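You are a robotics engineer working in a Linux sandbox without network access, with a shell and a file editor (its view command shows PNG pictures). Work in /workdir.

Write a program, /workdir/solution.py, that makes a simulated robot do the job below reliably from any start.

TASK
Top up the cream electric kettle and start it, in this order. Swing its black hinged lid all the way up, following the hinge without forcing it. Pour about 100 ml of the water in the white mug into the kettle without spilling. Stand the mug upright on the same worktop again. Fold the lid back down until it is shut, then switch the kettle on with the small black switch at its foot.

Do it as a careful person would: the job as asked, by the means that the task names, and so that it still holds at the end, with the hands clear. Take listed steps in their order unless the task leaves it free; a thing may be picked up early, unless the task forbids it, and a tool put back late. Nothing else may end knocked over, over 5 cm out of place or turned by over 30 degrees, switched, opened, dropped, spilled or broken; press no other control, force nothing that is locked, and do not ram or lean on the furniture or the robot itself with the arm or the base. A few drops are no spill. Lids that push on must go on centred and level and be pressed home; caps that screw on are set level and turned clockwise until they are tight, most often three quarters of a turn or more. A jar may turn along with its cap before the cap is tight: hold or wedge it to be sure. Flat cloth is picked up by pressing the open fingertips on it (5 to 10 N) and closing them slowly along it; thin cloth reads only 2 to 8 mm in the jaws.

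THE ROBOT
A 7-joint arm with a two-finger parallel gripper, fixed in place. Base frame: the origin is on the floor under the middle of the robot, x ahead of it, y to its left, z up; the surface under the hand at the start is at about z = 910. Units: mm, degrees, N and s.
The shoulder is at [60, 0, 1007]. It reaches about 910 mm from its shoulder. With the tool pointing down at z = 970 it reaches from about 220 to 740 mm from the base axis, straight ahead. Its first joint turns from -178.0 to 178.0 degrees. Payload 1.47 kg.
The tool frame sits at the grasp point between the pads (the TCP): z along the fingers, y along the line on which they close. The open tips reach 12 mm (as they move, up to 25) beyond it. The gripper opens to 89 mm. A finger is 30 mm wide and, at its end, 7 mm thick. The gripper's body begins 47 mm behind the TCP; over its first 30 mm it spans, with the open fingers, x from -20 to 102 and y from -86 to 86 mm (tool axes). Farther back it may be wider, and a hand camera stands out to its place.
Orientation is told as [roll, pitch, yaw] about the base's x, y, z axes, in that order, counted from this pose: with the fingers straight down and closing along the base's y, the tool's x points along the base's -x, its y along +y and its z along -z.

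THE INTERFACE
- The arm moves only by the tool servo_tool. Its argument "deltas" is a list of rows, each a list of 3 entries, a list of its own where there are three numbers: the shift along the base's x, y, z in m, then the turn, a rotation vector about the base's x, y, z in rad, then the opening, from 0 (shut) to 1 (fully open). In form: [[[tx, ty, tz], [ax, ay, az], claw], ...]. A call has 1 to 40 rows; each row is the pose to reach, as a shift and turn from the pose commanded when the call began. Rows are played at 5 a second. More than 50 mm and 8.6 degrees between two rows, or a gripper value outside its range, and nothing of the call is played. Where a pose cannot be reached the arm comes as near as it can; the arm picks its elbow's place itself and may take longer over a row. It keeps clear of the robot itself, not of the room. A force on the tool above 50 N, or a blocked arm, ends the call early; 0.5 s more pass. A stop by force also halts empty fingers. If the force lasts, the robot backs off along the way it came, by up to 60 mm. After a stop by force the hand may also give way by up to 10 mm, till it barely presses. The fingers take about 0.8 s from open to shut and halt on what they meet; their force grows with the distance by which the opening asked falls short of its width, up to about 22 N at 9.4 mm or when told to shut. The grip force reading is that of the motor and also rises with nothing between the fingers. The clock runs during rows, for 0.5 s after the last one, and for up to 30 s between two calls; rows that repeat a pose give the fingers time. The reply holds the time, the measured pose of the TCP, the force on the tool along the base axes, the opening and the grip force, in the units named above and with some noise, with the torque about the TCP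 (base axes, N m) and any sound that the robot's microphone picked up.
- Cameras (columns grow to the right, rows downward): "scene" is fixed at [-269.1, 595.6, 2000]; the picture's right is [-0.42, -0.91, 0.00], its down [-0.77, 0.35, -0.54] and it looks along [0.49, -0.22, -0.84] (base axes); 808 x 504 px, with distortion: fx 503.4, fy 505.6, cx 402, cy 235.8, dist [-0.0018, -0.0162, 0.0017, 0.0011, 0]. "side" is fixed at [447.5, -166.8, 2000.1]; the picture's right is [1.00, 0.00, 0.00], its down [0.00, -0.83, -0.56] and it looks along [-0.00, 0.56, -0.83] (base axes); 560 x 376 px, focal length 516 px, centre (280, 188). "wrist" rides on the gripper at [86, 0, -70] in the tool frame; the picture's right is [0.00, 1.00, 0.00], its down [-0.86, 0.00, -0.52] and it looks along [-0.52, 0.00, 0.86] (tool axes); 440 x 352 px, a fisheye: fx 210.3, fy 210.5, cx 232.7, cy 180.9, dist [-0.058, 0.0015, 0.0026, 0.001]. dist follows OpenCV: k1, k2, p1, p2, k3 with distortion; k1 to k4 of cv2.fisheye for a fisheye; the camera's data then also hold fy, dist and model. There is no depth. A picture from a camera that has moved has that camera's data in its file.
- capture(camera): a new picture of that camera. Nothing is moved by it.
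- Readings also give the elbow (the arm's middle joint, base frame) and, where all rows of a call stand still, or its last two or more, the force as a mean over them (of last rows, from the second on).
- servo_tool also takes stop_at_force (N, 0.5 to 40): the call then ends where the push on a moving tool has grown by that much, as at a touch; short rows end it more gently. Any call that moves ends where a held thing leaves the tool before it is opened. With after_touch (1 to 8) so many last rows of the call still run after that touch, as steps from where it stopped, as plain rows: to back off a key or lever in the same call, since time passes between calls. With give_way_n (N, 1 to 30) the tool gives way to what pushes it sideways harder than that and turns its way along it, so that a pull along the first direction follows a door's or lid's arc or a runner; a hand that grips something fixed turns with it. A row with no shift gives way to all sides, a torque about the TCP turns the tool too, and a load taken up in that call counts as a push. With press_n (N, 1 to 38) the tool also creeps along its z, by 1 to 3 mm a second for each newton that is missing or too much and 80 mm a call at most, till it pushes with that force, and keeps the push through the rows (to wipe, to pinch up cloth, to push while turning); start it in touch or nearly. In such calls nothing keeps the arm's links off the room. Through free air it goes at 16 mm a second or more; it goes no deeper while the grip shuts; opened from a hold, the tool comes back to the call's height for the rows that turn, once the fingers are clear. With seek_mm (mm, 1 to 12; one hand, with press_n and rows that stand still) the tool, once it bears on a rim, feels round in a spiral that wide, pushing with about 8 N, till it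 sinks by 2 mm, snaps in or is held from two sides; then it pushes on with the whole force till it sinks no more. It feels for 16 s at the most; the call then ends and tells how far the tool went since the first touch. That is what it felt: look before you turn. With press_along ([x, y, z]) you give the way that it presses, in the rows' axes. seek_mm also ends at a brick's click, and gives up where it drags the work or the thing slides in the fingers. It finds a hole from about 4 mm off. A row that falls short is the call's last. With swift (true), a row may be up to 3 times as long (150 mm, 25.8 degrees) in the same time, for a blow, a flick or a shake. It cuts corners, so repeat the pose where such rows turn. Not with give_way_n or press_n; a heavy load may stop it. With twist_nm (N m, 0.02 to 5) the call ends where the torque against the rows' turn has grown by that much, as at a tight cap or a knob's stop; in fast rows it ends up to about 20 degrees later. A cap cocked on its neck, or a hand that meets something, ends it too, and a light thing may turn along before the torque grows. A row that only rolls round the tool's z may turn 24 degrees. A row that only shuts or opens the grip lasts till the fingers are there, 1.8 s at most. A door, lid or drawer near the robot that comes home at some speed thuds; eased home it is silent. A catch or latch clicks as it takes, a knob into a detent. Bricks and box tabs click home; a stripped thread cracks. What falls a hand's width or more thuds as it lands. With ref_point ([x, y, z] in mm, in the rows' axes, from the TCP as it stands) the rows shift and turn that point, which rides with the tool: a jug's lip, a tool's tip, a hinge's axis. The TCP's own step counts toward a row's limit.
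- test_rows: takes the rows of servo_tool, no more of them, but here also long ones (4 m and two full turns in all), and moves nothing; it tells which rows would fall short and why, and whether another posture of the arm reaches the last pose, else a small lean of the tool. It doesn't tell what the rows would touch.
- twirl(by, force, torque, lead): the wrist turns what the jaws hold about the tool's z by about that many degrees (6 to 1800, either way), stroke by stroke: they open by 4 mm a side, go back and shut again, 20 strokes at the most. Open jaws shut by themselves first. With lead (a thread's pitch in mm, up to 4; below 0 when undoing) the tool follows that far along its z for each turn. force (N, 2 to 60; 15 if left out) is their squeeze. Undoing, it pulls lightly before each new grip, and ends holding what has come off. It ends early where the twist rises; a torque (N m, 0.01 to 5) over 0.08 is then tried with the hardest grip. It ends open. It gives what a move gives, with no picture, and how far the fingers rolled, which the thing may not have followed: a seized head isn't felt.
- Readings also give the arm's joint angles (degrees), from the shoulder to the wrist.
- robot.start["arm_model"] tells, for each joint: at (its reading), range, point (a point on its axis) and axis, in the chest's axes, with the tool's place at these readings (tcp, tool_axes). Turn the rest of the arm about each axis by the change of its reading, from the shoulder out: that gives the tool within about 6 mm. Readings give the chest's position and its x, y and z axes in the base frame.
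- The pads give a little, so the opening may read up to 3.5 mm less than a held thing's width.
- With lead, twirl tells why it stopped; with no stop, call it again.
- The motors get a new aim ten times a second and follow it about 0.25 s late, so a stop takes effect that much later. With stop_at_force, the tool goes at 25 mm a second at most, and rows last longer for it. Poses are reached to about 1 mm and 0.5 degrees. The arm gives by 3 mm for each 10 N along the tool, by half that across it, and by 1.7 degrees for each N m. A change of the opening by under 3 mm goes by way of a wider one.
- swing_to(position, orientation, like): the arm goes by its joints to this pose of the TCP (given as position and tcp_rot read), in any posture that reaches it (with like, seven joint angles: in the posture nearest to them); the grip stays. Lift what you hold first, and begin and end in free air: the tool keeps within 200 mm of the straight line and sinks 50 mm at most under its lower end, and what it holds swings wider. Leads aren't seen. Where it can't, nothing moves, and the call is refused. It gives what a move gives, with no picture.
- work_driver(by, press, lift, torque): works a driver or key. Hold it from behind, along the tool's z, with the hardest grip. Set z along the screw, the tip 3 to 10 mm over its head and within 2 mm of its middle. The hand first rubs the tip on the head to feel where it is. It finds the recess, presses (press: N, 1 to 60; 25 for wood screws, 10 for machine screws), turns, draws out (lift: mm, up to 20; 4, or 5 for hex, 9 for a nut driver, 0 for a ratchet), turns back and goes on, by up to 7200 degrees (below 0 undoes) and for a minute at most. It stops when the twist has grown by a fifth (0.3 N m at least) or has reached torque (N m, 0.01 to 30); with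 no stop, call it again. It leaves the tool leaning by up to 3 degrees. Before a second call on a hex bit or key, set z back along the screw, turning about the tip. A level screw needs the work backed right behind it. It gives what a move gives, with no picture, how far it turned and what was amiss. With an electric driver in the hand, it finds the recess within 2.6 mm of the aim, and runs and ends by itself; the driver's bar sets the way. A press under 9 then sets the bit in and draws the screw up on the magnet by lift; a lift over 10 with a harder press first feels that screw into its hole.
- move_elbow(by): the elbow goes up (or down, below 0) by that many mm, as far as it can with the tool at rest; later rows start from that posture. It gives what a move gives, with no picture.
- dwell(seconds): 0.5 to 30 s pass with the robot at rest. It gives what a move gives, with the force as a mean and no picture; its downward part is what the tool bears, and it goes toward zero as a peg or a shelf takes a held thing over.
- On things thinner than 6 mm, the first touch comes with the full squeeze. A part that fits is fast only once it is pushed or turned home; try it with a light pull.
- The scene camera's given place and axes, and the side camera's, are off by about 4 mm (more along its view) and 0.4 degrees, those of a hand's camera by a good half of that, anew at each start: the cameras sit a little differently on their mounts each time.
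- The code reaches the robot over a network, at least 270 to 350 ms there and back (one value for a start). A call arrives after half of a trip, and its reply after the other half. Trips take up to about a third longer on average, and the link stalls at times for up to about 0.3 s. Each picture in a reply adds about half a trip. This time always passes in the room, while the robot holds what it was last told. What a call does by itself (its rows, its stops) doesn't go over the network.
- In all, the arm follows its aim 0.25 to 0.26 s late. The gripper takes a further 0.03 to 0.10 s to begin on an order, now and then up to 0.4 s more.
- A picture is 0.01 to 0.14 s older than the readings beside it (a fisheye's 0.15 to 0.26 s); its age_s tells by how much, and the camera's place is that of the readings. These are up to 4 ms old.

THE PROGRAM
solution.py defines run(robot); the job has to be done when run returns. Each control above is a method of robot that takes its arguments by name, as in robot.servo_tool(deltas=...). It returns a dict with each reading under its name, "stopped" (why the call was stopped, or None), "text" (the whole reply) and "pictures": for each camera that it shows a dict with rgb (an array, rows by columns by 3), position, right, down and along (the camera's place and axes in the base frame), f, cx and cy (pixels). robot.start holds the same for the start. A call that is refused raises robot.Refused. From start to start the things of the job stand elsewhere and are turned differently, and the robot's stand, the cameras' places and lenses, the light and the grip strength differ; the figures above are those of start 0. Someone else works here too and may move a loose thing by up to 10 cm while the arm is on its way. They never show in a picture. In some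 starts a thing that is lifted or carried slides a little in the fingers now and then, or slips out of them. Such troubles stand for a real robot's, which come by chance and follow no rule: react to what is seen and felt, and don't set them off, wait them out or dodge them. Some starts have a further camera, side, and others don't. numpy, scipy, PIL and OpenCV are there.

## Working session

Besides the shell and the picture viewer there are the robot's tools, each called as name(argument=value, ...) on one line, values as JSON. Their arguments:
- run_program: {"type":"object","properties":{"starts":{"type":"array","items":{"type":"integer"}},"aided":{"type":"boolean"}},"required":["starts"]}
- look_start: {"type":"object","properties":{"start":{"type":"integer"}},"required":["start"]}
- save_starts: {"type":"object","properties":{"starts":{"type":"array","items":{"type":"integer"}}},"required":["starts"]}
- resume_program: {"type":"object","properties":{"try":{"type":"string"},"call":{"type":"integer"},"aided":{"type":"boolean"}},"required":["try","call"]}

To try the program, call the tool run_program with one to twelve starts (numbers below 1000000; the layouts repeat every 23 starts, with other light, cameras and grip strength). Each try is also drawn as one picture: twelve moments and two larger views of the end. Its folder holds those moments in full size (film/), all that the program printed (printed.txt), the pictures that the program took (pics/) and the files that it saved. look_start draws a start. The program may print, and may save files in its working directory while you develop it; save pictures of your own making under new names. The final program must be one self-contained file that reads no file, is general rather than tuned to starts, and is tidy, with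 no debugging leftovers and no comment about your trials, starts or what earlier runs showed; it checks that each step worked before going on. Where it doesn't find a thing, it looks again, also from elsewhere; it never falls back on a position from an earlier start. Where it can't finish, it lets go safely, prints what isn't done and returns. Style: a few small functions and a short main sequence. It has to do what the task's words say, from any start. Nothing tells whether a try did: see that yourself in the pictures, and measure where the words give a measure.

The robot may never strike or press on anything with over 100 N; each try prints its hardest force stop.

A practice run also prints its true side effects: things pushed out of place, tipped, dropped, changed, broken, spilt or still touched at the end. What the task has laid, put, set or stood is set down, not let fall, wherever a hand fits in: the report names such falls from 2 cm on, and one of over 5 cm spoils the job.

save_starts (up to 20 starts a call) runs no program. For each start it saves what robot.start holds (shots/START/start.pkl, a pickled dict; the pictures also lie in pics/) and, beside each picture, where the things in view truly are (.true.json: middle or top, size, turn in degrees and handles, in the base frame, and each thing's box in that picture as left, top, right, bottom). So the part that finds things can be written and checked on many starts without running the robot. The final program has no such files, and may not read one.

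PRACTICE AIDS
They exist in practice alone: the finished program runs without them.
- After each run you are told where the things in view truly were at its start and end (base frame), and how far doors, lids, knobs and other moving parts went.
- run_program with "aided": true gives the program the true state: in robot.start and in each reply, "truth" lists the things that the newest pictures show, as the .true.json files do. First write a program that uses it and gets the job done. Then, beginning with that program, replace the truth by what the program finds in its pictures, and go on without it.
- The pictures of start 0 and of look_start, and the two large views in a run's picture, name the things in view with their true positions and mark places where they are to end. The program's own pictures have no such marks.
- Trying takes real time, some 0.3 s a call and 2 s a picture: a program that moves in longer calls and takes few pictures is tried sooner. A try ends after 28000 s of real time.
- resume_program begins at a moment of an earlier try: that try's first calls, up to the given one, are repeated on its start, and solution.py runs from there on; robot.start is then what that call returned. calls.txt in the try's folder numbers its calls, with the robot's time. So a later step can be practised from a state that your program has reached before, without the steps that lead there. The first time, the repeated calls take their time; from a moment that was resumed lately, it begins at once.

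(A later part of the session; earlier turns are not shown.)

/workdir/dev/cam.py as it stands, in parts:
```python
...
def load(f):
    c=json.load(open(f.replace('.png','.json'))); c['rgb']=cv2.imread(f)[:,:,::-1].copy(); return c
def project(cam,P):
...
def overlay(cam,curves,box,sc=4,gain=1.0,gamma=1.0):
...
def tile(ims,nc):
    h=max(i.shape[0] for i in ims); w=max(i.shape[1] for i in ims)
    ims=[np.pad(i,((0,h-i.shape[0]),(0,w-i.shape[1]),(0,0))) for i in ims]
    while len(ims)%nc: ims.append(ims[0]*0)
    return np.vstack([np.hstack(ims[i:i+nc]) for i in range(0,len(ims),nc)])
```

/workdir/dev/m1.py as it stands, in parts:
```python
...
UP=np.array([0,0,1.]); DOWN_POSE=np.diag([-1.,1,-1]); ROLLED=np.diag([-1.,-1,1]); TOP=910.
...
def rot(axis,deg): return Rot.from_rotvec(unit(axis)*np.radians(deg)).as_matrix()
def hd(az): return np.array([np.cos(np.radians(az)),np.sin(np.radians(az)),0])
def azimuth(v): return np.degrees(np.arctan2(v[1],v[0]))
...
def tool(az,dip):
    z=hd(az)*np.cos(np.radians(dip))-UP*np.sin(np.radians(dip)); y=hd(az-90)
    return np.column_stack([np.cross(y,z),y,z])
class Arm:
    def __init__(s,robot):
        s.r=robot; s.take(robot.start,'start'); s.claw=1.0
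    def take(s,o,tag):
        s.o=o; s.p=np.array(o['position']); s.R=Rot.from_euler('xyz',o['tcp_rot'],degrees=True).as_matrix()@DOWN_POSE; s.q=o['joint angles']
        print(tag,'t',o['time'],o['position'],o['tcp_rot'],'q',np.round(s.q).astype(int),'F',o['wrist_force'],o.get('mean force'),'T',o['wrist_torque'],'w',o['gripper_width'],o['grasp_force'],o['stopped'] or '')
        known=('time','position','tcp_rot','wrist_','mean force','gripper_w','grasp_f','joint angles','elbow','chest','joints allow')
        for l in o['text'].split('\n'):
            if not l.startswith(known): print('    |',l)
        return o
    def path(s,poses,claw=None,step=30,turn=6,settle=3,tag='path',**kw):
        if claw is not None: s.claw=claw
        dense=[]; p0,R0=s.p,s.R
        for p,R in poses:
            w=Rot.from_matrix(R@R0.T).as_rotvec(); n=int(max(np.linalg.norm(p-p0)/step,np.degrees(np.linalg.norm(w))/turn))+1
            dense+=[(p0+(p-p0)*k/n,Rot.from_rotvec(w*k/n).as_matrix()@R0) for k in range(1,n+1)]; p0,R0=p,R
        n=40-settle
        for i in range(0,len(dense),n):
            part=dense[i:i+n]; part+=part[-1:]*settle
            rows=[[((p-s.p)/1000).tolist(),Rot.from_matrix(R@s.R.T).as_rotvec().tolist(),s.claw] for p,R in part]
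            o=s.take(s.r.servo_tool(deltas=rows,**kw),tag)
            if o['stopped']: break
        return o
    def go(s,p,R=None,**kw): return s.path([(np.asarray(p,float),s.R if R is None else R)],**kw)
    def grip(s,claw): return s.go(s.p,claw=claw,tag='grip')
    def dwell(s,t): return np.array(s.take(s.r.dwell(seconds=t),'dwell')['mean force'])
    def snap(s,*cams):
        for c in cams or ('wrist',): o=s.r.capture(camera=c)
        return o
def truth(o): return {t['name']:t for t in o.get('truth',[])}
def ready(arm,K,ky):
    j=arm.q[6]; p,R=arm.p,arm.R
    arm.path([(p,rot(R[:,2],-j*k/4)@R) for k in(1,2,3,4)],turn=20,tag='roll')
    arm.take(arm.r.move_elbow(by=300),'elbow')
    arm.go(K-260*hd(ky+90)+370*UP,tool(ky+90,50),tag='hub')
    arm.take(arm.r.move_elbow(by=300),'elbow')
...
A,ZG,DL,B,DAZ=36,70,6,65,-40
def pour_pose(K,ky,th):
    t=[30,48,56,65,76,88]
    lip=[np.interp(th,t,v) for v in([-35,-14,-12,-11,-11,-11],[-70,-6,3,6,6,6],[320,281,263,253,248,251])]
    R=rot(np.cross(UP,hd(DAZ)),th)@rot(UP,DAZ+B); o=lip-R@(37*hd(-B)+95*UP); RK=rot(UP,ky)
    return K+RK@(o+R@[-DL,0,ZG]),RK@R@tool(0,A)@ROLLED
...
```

View /workdir/dev/v.png

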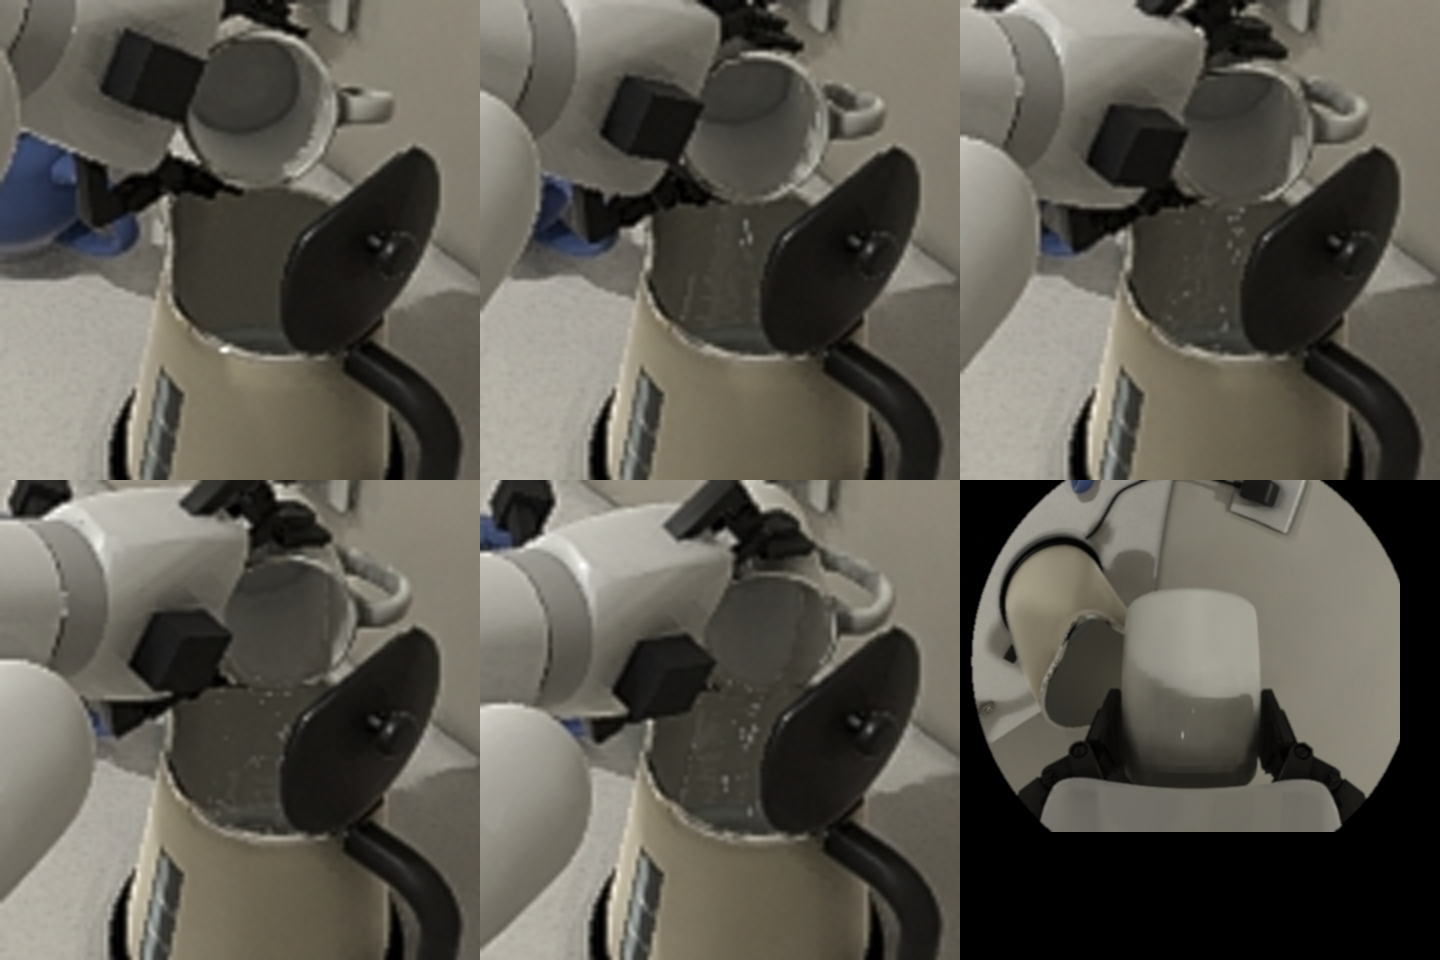

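View /workdir/dev/v2.png

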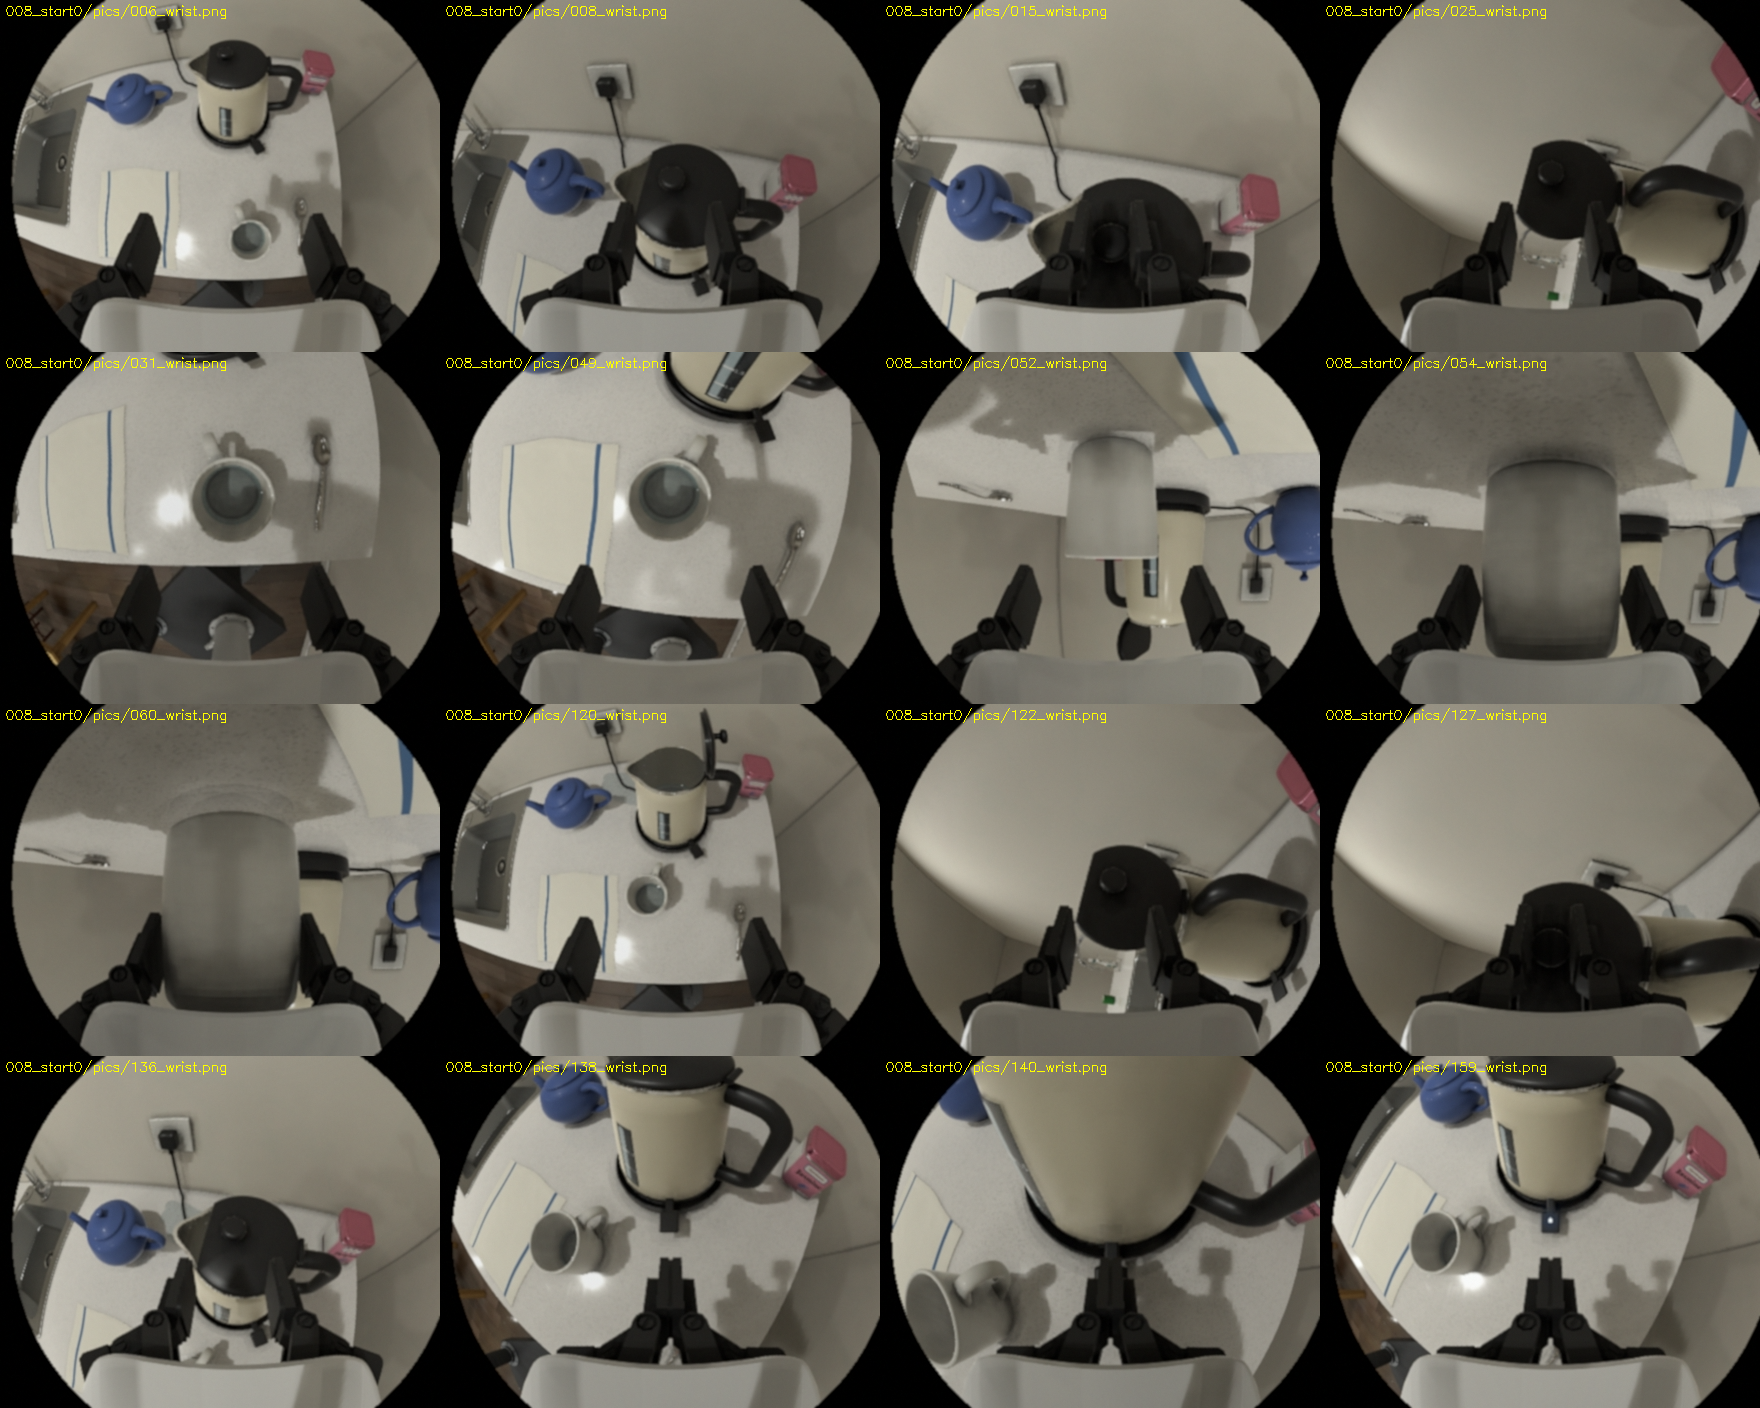

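```bash
cd /workdir; cat > dev/o4.py <<'EOF'
import sys; sys.path.insert(0,'dev')
from cam import *
from m1 import *
d='runs/008_start0/pics/'
K=np.array([532,501,910.]);ky=-45;RK=rot(UP,ky)
ims=[]
G=np.array([[x,y,0] for x in(-150,-100,-50) for y in(0,50,100,150)])@RK.T+K
for n in('120_wrist','136_wrist','133_scene'):
    c=load(d+n+'.png'); u=project(c,K+RK@[-90,70,0]).astype(int)
    ims.append(overlay(c,[G],(u[0]-40,max(0,u[1]-40),u[0]+40,u[1]+40),7))
for n,th in(('075',57),('090',66),('105',75)):
    c=load(d+n+'_side.png'); u=project(c,[532,501,1120]).astype(int)
    p,R=pour_pose(K,ky,th); Rm=R@(tool(0,A)@ROLLED).T; o=p-Rm@[-DL,0,ZG]
    lip=o+Rm@(38*hd(-B)+95*UP); bot=o+Rm@(36*hd(-B)); print((lip-K)@RK,(bot-K)@RK)
    L=np.arange(0,200,15)[:,None]*UP
    ims.append(overlay(c,[lip-L,bot-L],(u[0]-45,max(0,u[1]-40),u[0]+35,u[1]+40),7,gain=1.8))
cv2.imwrite('dev/v.png',tile(ims,3))
EOF
python dev/o4.py
```

```text
[-11.47   2.98 261.05] [-73.34  54.9  210.99]
[-10.69   5.74 251.63] [-77.79  62.05 214.82]
[-10.8    5.83 247.49] [-81.49  65.15 224.83]
```

View /workdir/dev/v.png

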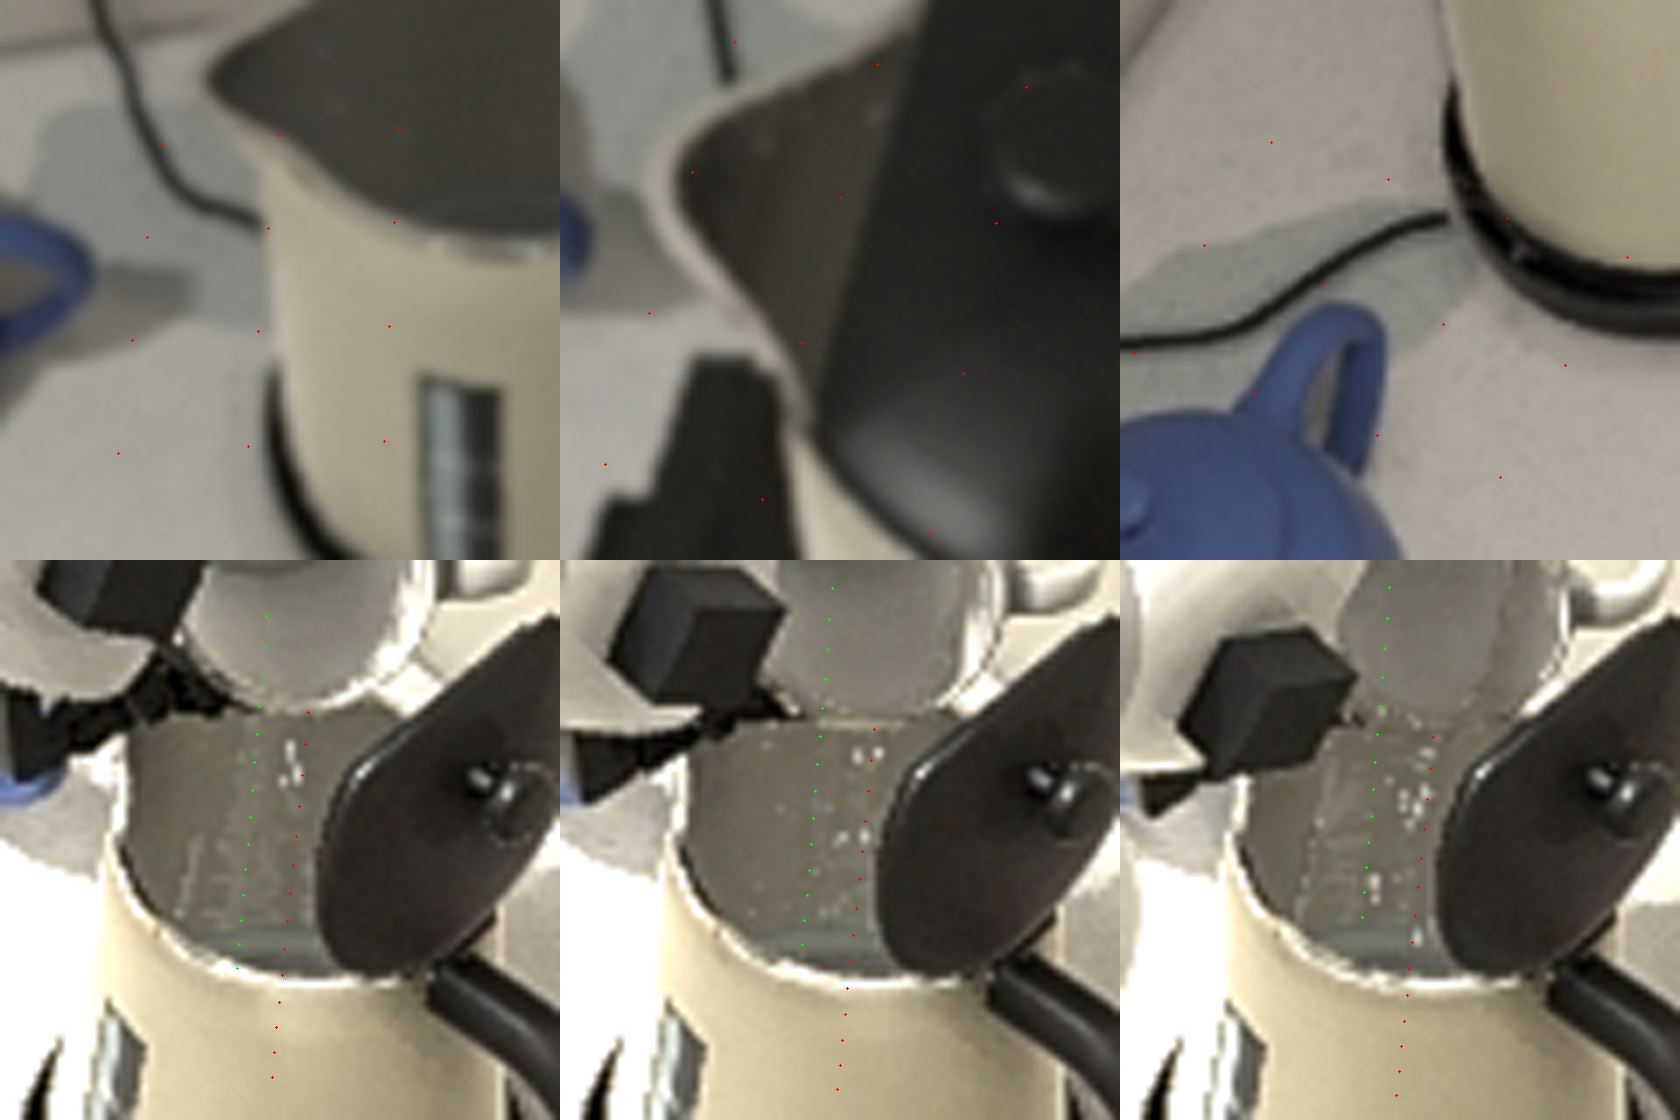

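```bash
cd /workdir; cat > dev/x1.py <<'EOF'
def run(robot):
    arm=Arm(robot); K=np.array([531.5,501.3,910]); ky=-45; arm.claw=0
    arm.path([pour_pose(K,ky,t) for t in PROFILE],step=50,turn=8.5,tag='pour')
    print('POURED',(arm.dwell(8)[2]+4.32)*102)
EOF
(cat dev/m1.py dev/x1.py; echo "PROFILE=[56,64,72,80,80,80,72,64,56,48]") > solution.py
```

```text
(no output)
```

resume_program(try="008_start0", call=47, aided=true)

```text
start 0: the program ran to its end; ended at 127 s after 2 calls; force stops 0; side effects: clean mug tipped; clean mug is still touched; picture: runs/009_start0/film.png
truly, at the start (base frame, mm): kettle lid middle [534.0, 499.0, 1125.0], turned to -0.0 degrees (shut 0.0, open 82.0); white mug middle [354.0, 286.0, 957.0], turned 65.0 degrees; kettle middle [554.0, 479.0, 1024.0], turned -45.0 degrees; right wash counter worktop top [396.0, 506.0, 910.0], turned -45.0 degrees; kettle switch middle [503.0, 393.0, 948.0], turned to 0.0 degrees (shut 0.0, open 14.0)
truly, at the end (base frame, mm): kettle lid middle [569.0, 464.0, 1182.0], turned to 81.7 degrees (shut 0.0, open 82.0); white mug middle [535.0, 567.0, 1185.0], turned 2.0 degrees; kettle middle [554.0, 479.0, 1024.0], turned -45.0 degrees; right wash counter worktop top [396.0, 506.0, 910.0], turned -45.0 degrees; kettle switch middle [502.0, 394.0, 948.0], turned to 0.0 degrees (shut 0.0, open 14.0); kettle plug middle [557.0, 770.0, 1090.0], turned -45.0 degrees; teapot lid middle [370.0, 719.0, 1039.0], turned -45.0 degrees; kettle base middle [531.0, 501.0, 921.0], turned -45.0 degrees; kettle base cord middle [538.0, 716.0, 949.0]; teapot middle [367.0, 721.0, 969.0], turned -45.0 degrees; lid middle [771.0, 432.0, 1017.0], turned -45.0 degrees; tea tin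 middle [771.0, 432.0, 966.0], turned -45.0 degrees
truly, parts that move: kettle lid turns from 0 (shut) to 82 (open) degrees: -0 at the start, -0 to 81.8 on the way, 81.7 at the end; kettle switch turns from 0 (shut) to 14 (open) degrees: 0 at the start, 0 to 0 on the way, 0 at the end; top wash counter drawer slides from 0 (shut) to 475 (open) mm: 0 at the start, 0 to 0 on the way, 0 at the end; second wash counter drawer slides from 0 (shut) to 475 (open) mm: 0 at the start, 0 to 0 on the way, 0 at the end
start t 114.2 [507.8, 549.8, 1203.0] [46.1, -20.8, -50.3] q [ 28  24  42  72 -56  58 -59] F [-0.3, 0.0, -4.6] [0.14, -0.08, -4.16] T [-0.06, 0.06, -0.04] w 78.5 21.9 
pour t 117.6 [509.1, 553.6, 1203.0] [45.9, -20.7, -50.0] q [ 30  25  41  70 -56  59 -60] F [0.3, -0.2, -2.6] [0.08, -0.41, -3.15] T [-0.09, 0.02, -0.04] w 78.5 21.3 
dwell t 126.5 [509.1, 553.5, 1203.2] [46.0, -20.7, -50.0] q [ 30  25  41  70 -56  59 -60] F [-0.8, -0.3, -3.4] [-0.05, -0.01, -3.45] T [-0.04, 0.05, 0.01] w 78.5 21.5 
POURED 88.74000000000001
```

View /workdir/runs/009_start0/film.png

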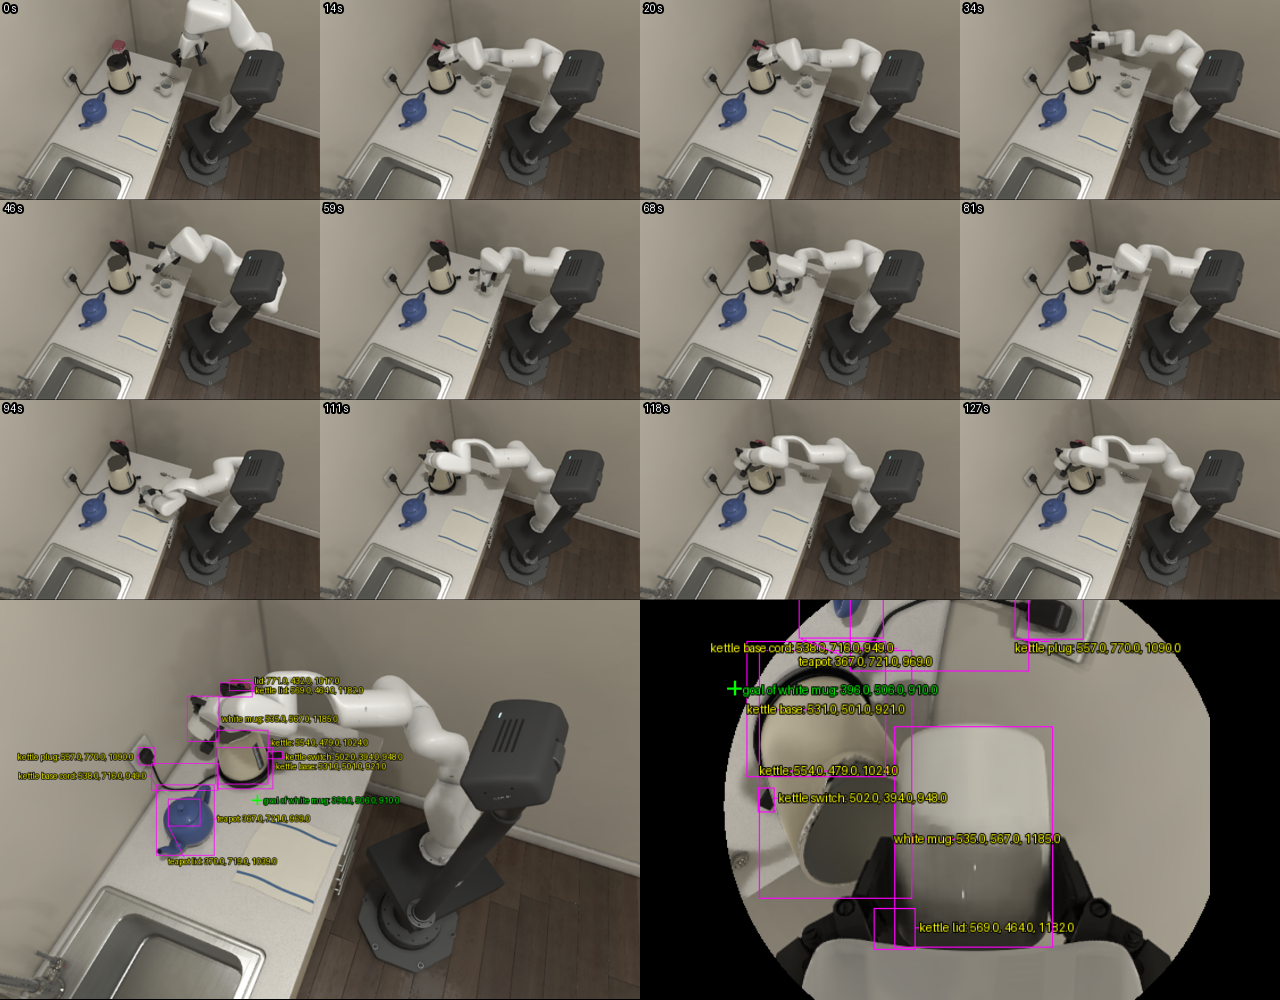

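```bash
cd /workdir; cat > dev/x1.py <<'EOF'
def run(robot):
    arm=Arm(robot); K=np.array([531.5,501.3,910]); ky=-45; arm.claw=0
    arm.path([pour_pose(K,ky,t) for t in PROFILE],step=50,turn=8.5,tag='pour')
    print('POURED',(arm.dwell(15)[2]+4.32)*102); arm.snap('wrist','scene')
EOF
(cat dev/m1.py dev/x1.py; echo "PROFILE=[56,64,72,80,80,80,80,72,64,56,48]") > solution.py
```

```text
(no output)
```

resume_program(try="008_start0", call=47, aided=true)

```text
start 0: the program ran to its end; ended at 135 s after 4 calls; force stops 0; side effects: clean mug tipped; clean mug is still touched; picture: runs/010_start0/film.png
truly, at the start (base frame, mm): kettle lid middle [534.0, 499.0, 1125.0], turned to -0.0 degrees (shut 0.0, open 82.0); white mug middle [354.0, 286.0, 957.0], turned 65.0 degrees; kettle middle [554.0, 479.0, 1024.0], turned -45.0 degrees; right wash counter worktop top [396.0, 506.0, 910.0], turned -45.0 degrees; kettle switch middle [503.0, 393.0, 948.0], turned to 0.0 degrees (shut 0.0, open 14.0)
truly, at the end (base frame, mm): kettle lid middle [569.0, 464.0, 1182.0], turned to 81.7 degrees (shut 0.0, open 82.0); white mug middle [534.0, 566.0, 1185.0], turned 2.0 degrees; kettle middle [554.0, 479.0, 1024.0], turned -45.0 degrees; right wash counter worktop top [396.0, 506.0, 910.0], turned -45.0 degrees; kettle switch middle [502.0, 394.0, 948.0], turned to 0.0 degrees (shut 0.0, open 14.0); kettle plug middle [557.0, 770.0, 1090.0], turned -45.0 degrees; teapot lid middle [370.0, 719.0, 1039.0], turned -45.0 degrees; kettle base middle [531.0, 501.0, 921.0], turned -45.0 degrees; kettle base cord middle [538.0, 716.0, 949.0]; teapot middle [367.0, 721.0, 969.0], turned -45.0 degrees; lid middle [771.0, 432.0, 1017.0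], turned -45.0 degrees; tea tin middle [771.0, 432.0, 966.0], turned -45.0 degrees; striped dish cloth middle [172.0, 495.0, 911.0]
truly, parts that move: kettle lid turns from 0 (shut) to 82 (open) degrees: -0 at the start, -0 to 81.7 on the way, 81.7 at the end; kettle switch turns from 0 (shut) to 14 (open) degrees: 0 at the start, 0 to 0 on the way, 0 at the end
start t 114.2 [507.8, 549.8, 1203.0] [46.1, -20.8, -50.3] q [ 28  24  42  72 -56  58 -59] F [-0.3, 0.0, -4.6] [0.14, -0.08, -4.16] T [-0.06, 0.06, -0.04] w 78.5 21.9 
pour t 117.8 [507.9, 552.4, 1203.0] [46.2, -20.6, -50.1] q [ 29  24  41  71 -56  58 -60] F [0.3, -0.2, -2.6] [0.02, -0.43, -3.13] T [-0.09, 0.03, -0.04] w 78.5 21.3 
dwell t 133.7 [508.0, 552.3, 1203.0] [46.2, -20.6, -50.1] q [ 29  24  41  71 -56  58 -60] F [-0.4, 0.2, -3.8] [-0.06, -0.02, -3.38] T [-0.08, 0.04, -0.01] w 78.5 22.0 
POURED 95.88000000000004
```

```bash
cd /workdir; ls runs/010_start0/pics/*.png
```

```text
runs/010_start0/pics/070_wrist.png
runs/010_start0/pics/071_scene.png
```

```bash
cd /workdir; cat > dev/o4.py <<'EOF'
import sys; sys.path.insert(0,'dev')
from cam import *
from m1 import *
K=np.array([532,501,910.]);ky=-45;RK=rot(UP,ky)
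ims=[]
for n in sys.argv[1:]:
    c=load(n); u=project(c,K+RK@[-90,70,0]).astype(int)
    ims.append(overlay(c,[],(max(0,u[0]-45),max(0,u[1]-40),u[0]+45,u[1]+40),5,gain=1.3))
cv2.imwrite('dev/v.png',tile(ims,2))
EOF
python dev/o4.py runs/008_start0/pics/066_wrist.png runs/010_start0/pics/070_wrist.png runs/008_start0/pics/067_scene.png runs/010_start0/pics/071_scene.png
```

```text
(no output)
```

View /workdir/dev/v.png

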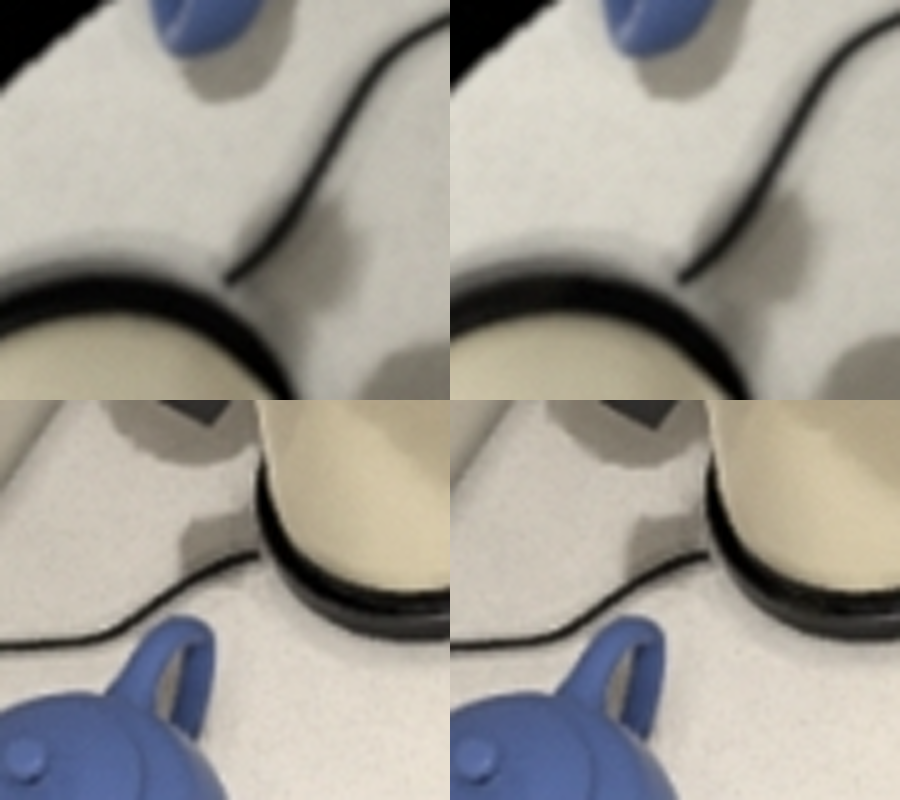

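```bash
cd /workdir; python - <<'EOF'
s=open('dev/m1.py').read()
head=s[:s.index('class Arm:')]
arm='''class Arm:
    def __init__(s,robot):
        s.r=robot; s.aim=None; s.take(robot.start,'start'); s.claw=1.0
    def take(s,o,tag):
        s.o=o; s.p=np.array(o['position']); s.R=Rot.from_euler('xyz',o['tcp_rot'],degrees=True).as_matrix()@DOWN_POSE; s.q=o['joint angles']
        if s.aim is None or o['stopped']: s.aim=(s.p,s.R)
        e=s.p-s.aim[0]; w=np.degrees(Rot.from_matrix(s.R@s.aim[1].T).magnitude())
        print(tag,'t',o['time'],o['position'],'err',e,round(w,1),'q',np.round(s.q).astype(int),'F',o.get('mean force') or o['wrist_force'],'w',o['gripper_width'],o['grasp_force'],o['stopped'] or '')
        if np.linalg.norm(e)>10 or w>5: s.aim=(s.p,s.R)
        known=('time','position','tcp_rot','wrist_','mean force','gripper_w','grasp_f','joint angles','elbow','chest','joints allow')
        for l in o['text'].split('\\n'):
            if not l.startswith(known): print('    |',l)
        return o
    def path(s,poses,claw=None,step=40,turn=8,settle=1,tag='path',**kw):
        if claw is not None: s.claw=claw
        dense=[]; p0,R0=s.aim
        for p,R in poses:
            w=Rot.from_matrix(R@R0.T).as_rotvec(); n=int(max(np.linalg.norm(p-p0)/step,np.degrees(np.linalg.norm(w))/turn))+1
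            dense+=[(p0+(p-p0)*k/n,Rot.from_rotvec(w*k/n).as_matrix()@R0) for k in range(1,n+1)]; p0,R0=p,R
        dense+=dense[-1:]*settle
        for i in range(0,len(dense),40):
            part=dense[i:i+40]
            rows=[[((p-s.aim[0])/1000).tolist(),Rot.from_matrix(R@s.aim[1].T).as_rotvec().tolist(),s.claw] for p,R in part]
            s.aim=part[-1]; o=s.take(s.r.servo_tool(deltas=rows,**kw),tag)
            if o['stopped']: break
        return o
    def go(s,p,R=None,**kw): return s.path([(np.asarray(p,float),s.aim[1] if R is None else R)],**kw)
    def grip(s,claw): return s.go(s.aim[0],claw=claw,tag='grip')
    def dwell(s,t): return np.array(s.take(s.r.dwell(seconds=t),'dwell')['mean force'])
    def snap(s,*cams):
        for c in cams or ('wrist',): o=s.r.capture(camera=c)
        s.take(o,'snap'); return o
def truth(o): return {t['name']:t for t in o.get('truth',[])}
'''
open('dev/m2.py','w').write(head+arm)
EOF
cat > dev/x2.py <<'EOF'
def mug_truth(arm):
    m=truth(arm.snap())['white mug']; M=np.array(m['centre'])-18*hd(m['yaw']); M[2]=TOP; print('MUG',M.tolist(),m['yaw'],m['centre'])
    return M,m['yaw']
def run(robot):
    arm=Arm(robot); T=truth(robot.start); k=T['kettle']; ky=k['yaw']; K=np.array(k['centre'])-31.5*hd(ky); K[2]=TOP
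    j=arm.q[6]; p,R=arm.aim
    arm.path([(p,rot(R[:,2],-j*k/4)@R) for k in(1,2,3,4)],turn=22,settle=0,tag='roll')
    arm.take(arm.r.move_elbow(by=300),'elbow')
    arm.go(K-260*hd(ky+90)+370*UP,tool(ky+90,48),tag='hub'); M,h=mug_truth(arm)
    if abs(arm.q[2])>30: arm.take(arm.r.move_elbow(by=300),'elbow')
    R=tool(ky+100,32); g=K+rot(UP,ky)@[-13.5,0,238]-R@[-9.5,0,13.5]
    arm.go(g-80*R[:,2]+20*UP,R,claw=0.5,tag='pre'); arm.snap()
    rad=azimuth(M-[60,0,0]); left=hd(rad+90)
    arm.path([(K-240*hd(ky+90)+300*UP,tool(ky+90,60)),(M+180*UP-40*hd(rad)+110*left,tool(rad,72))],claw=1,tag='left'); M,h=mug_truth(arm)
    arm.go(M+180*UP-40*hd(rad)-110*left,tag='right'); M,h=mug_truth(arm)
    arm.go(M+150*UP,tool(rad,90),tag='over'); M,h=mug_truth(arm)
EOF
cat dev/m2.py dev/x2.py > solution.py
```

```text
(no output)
```

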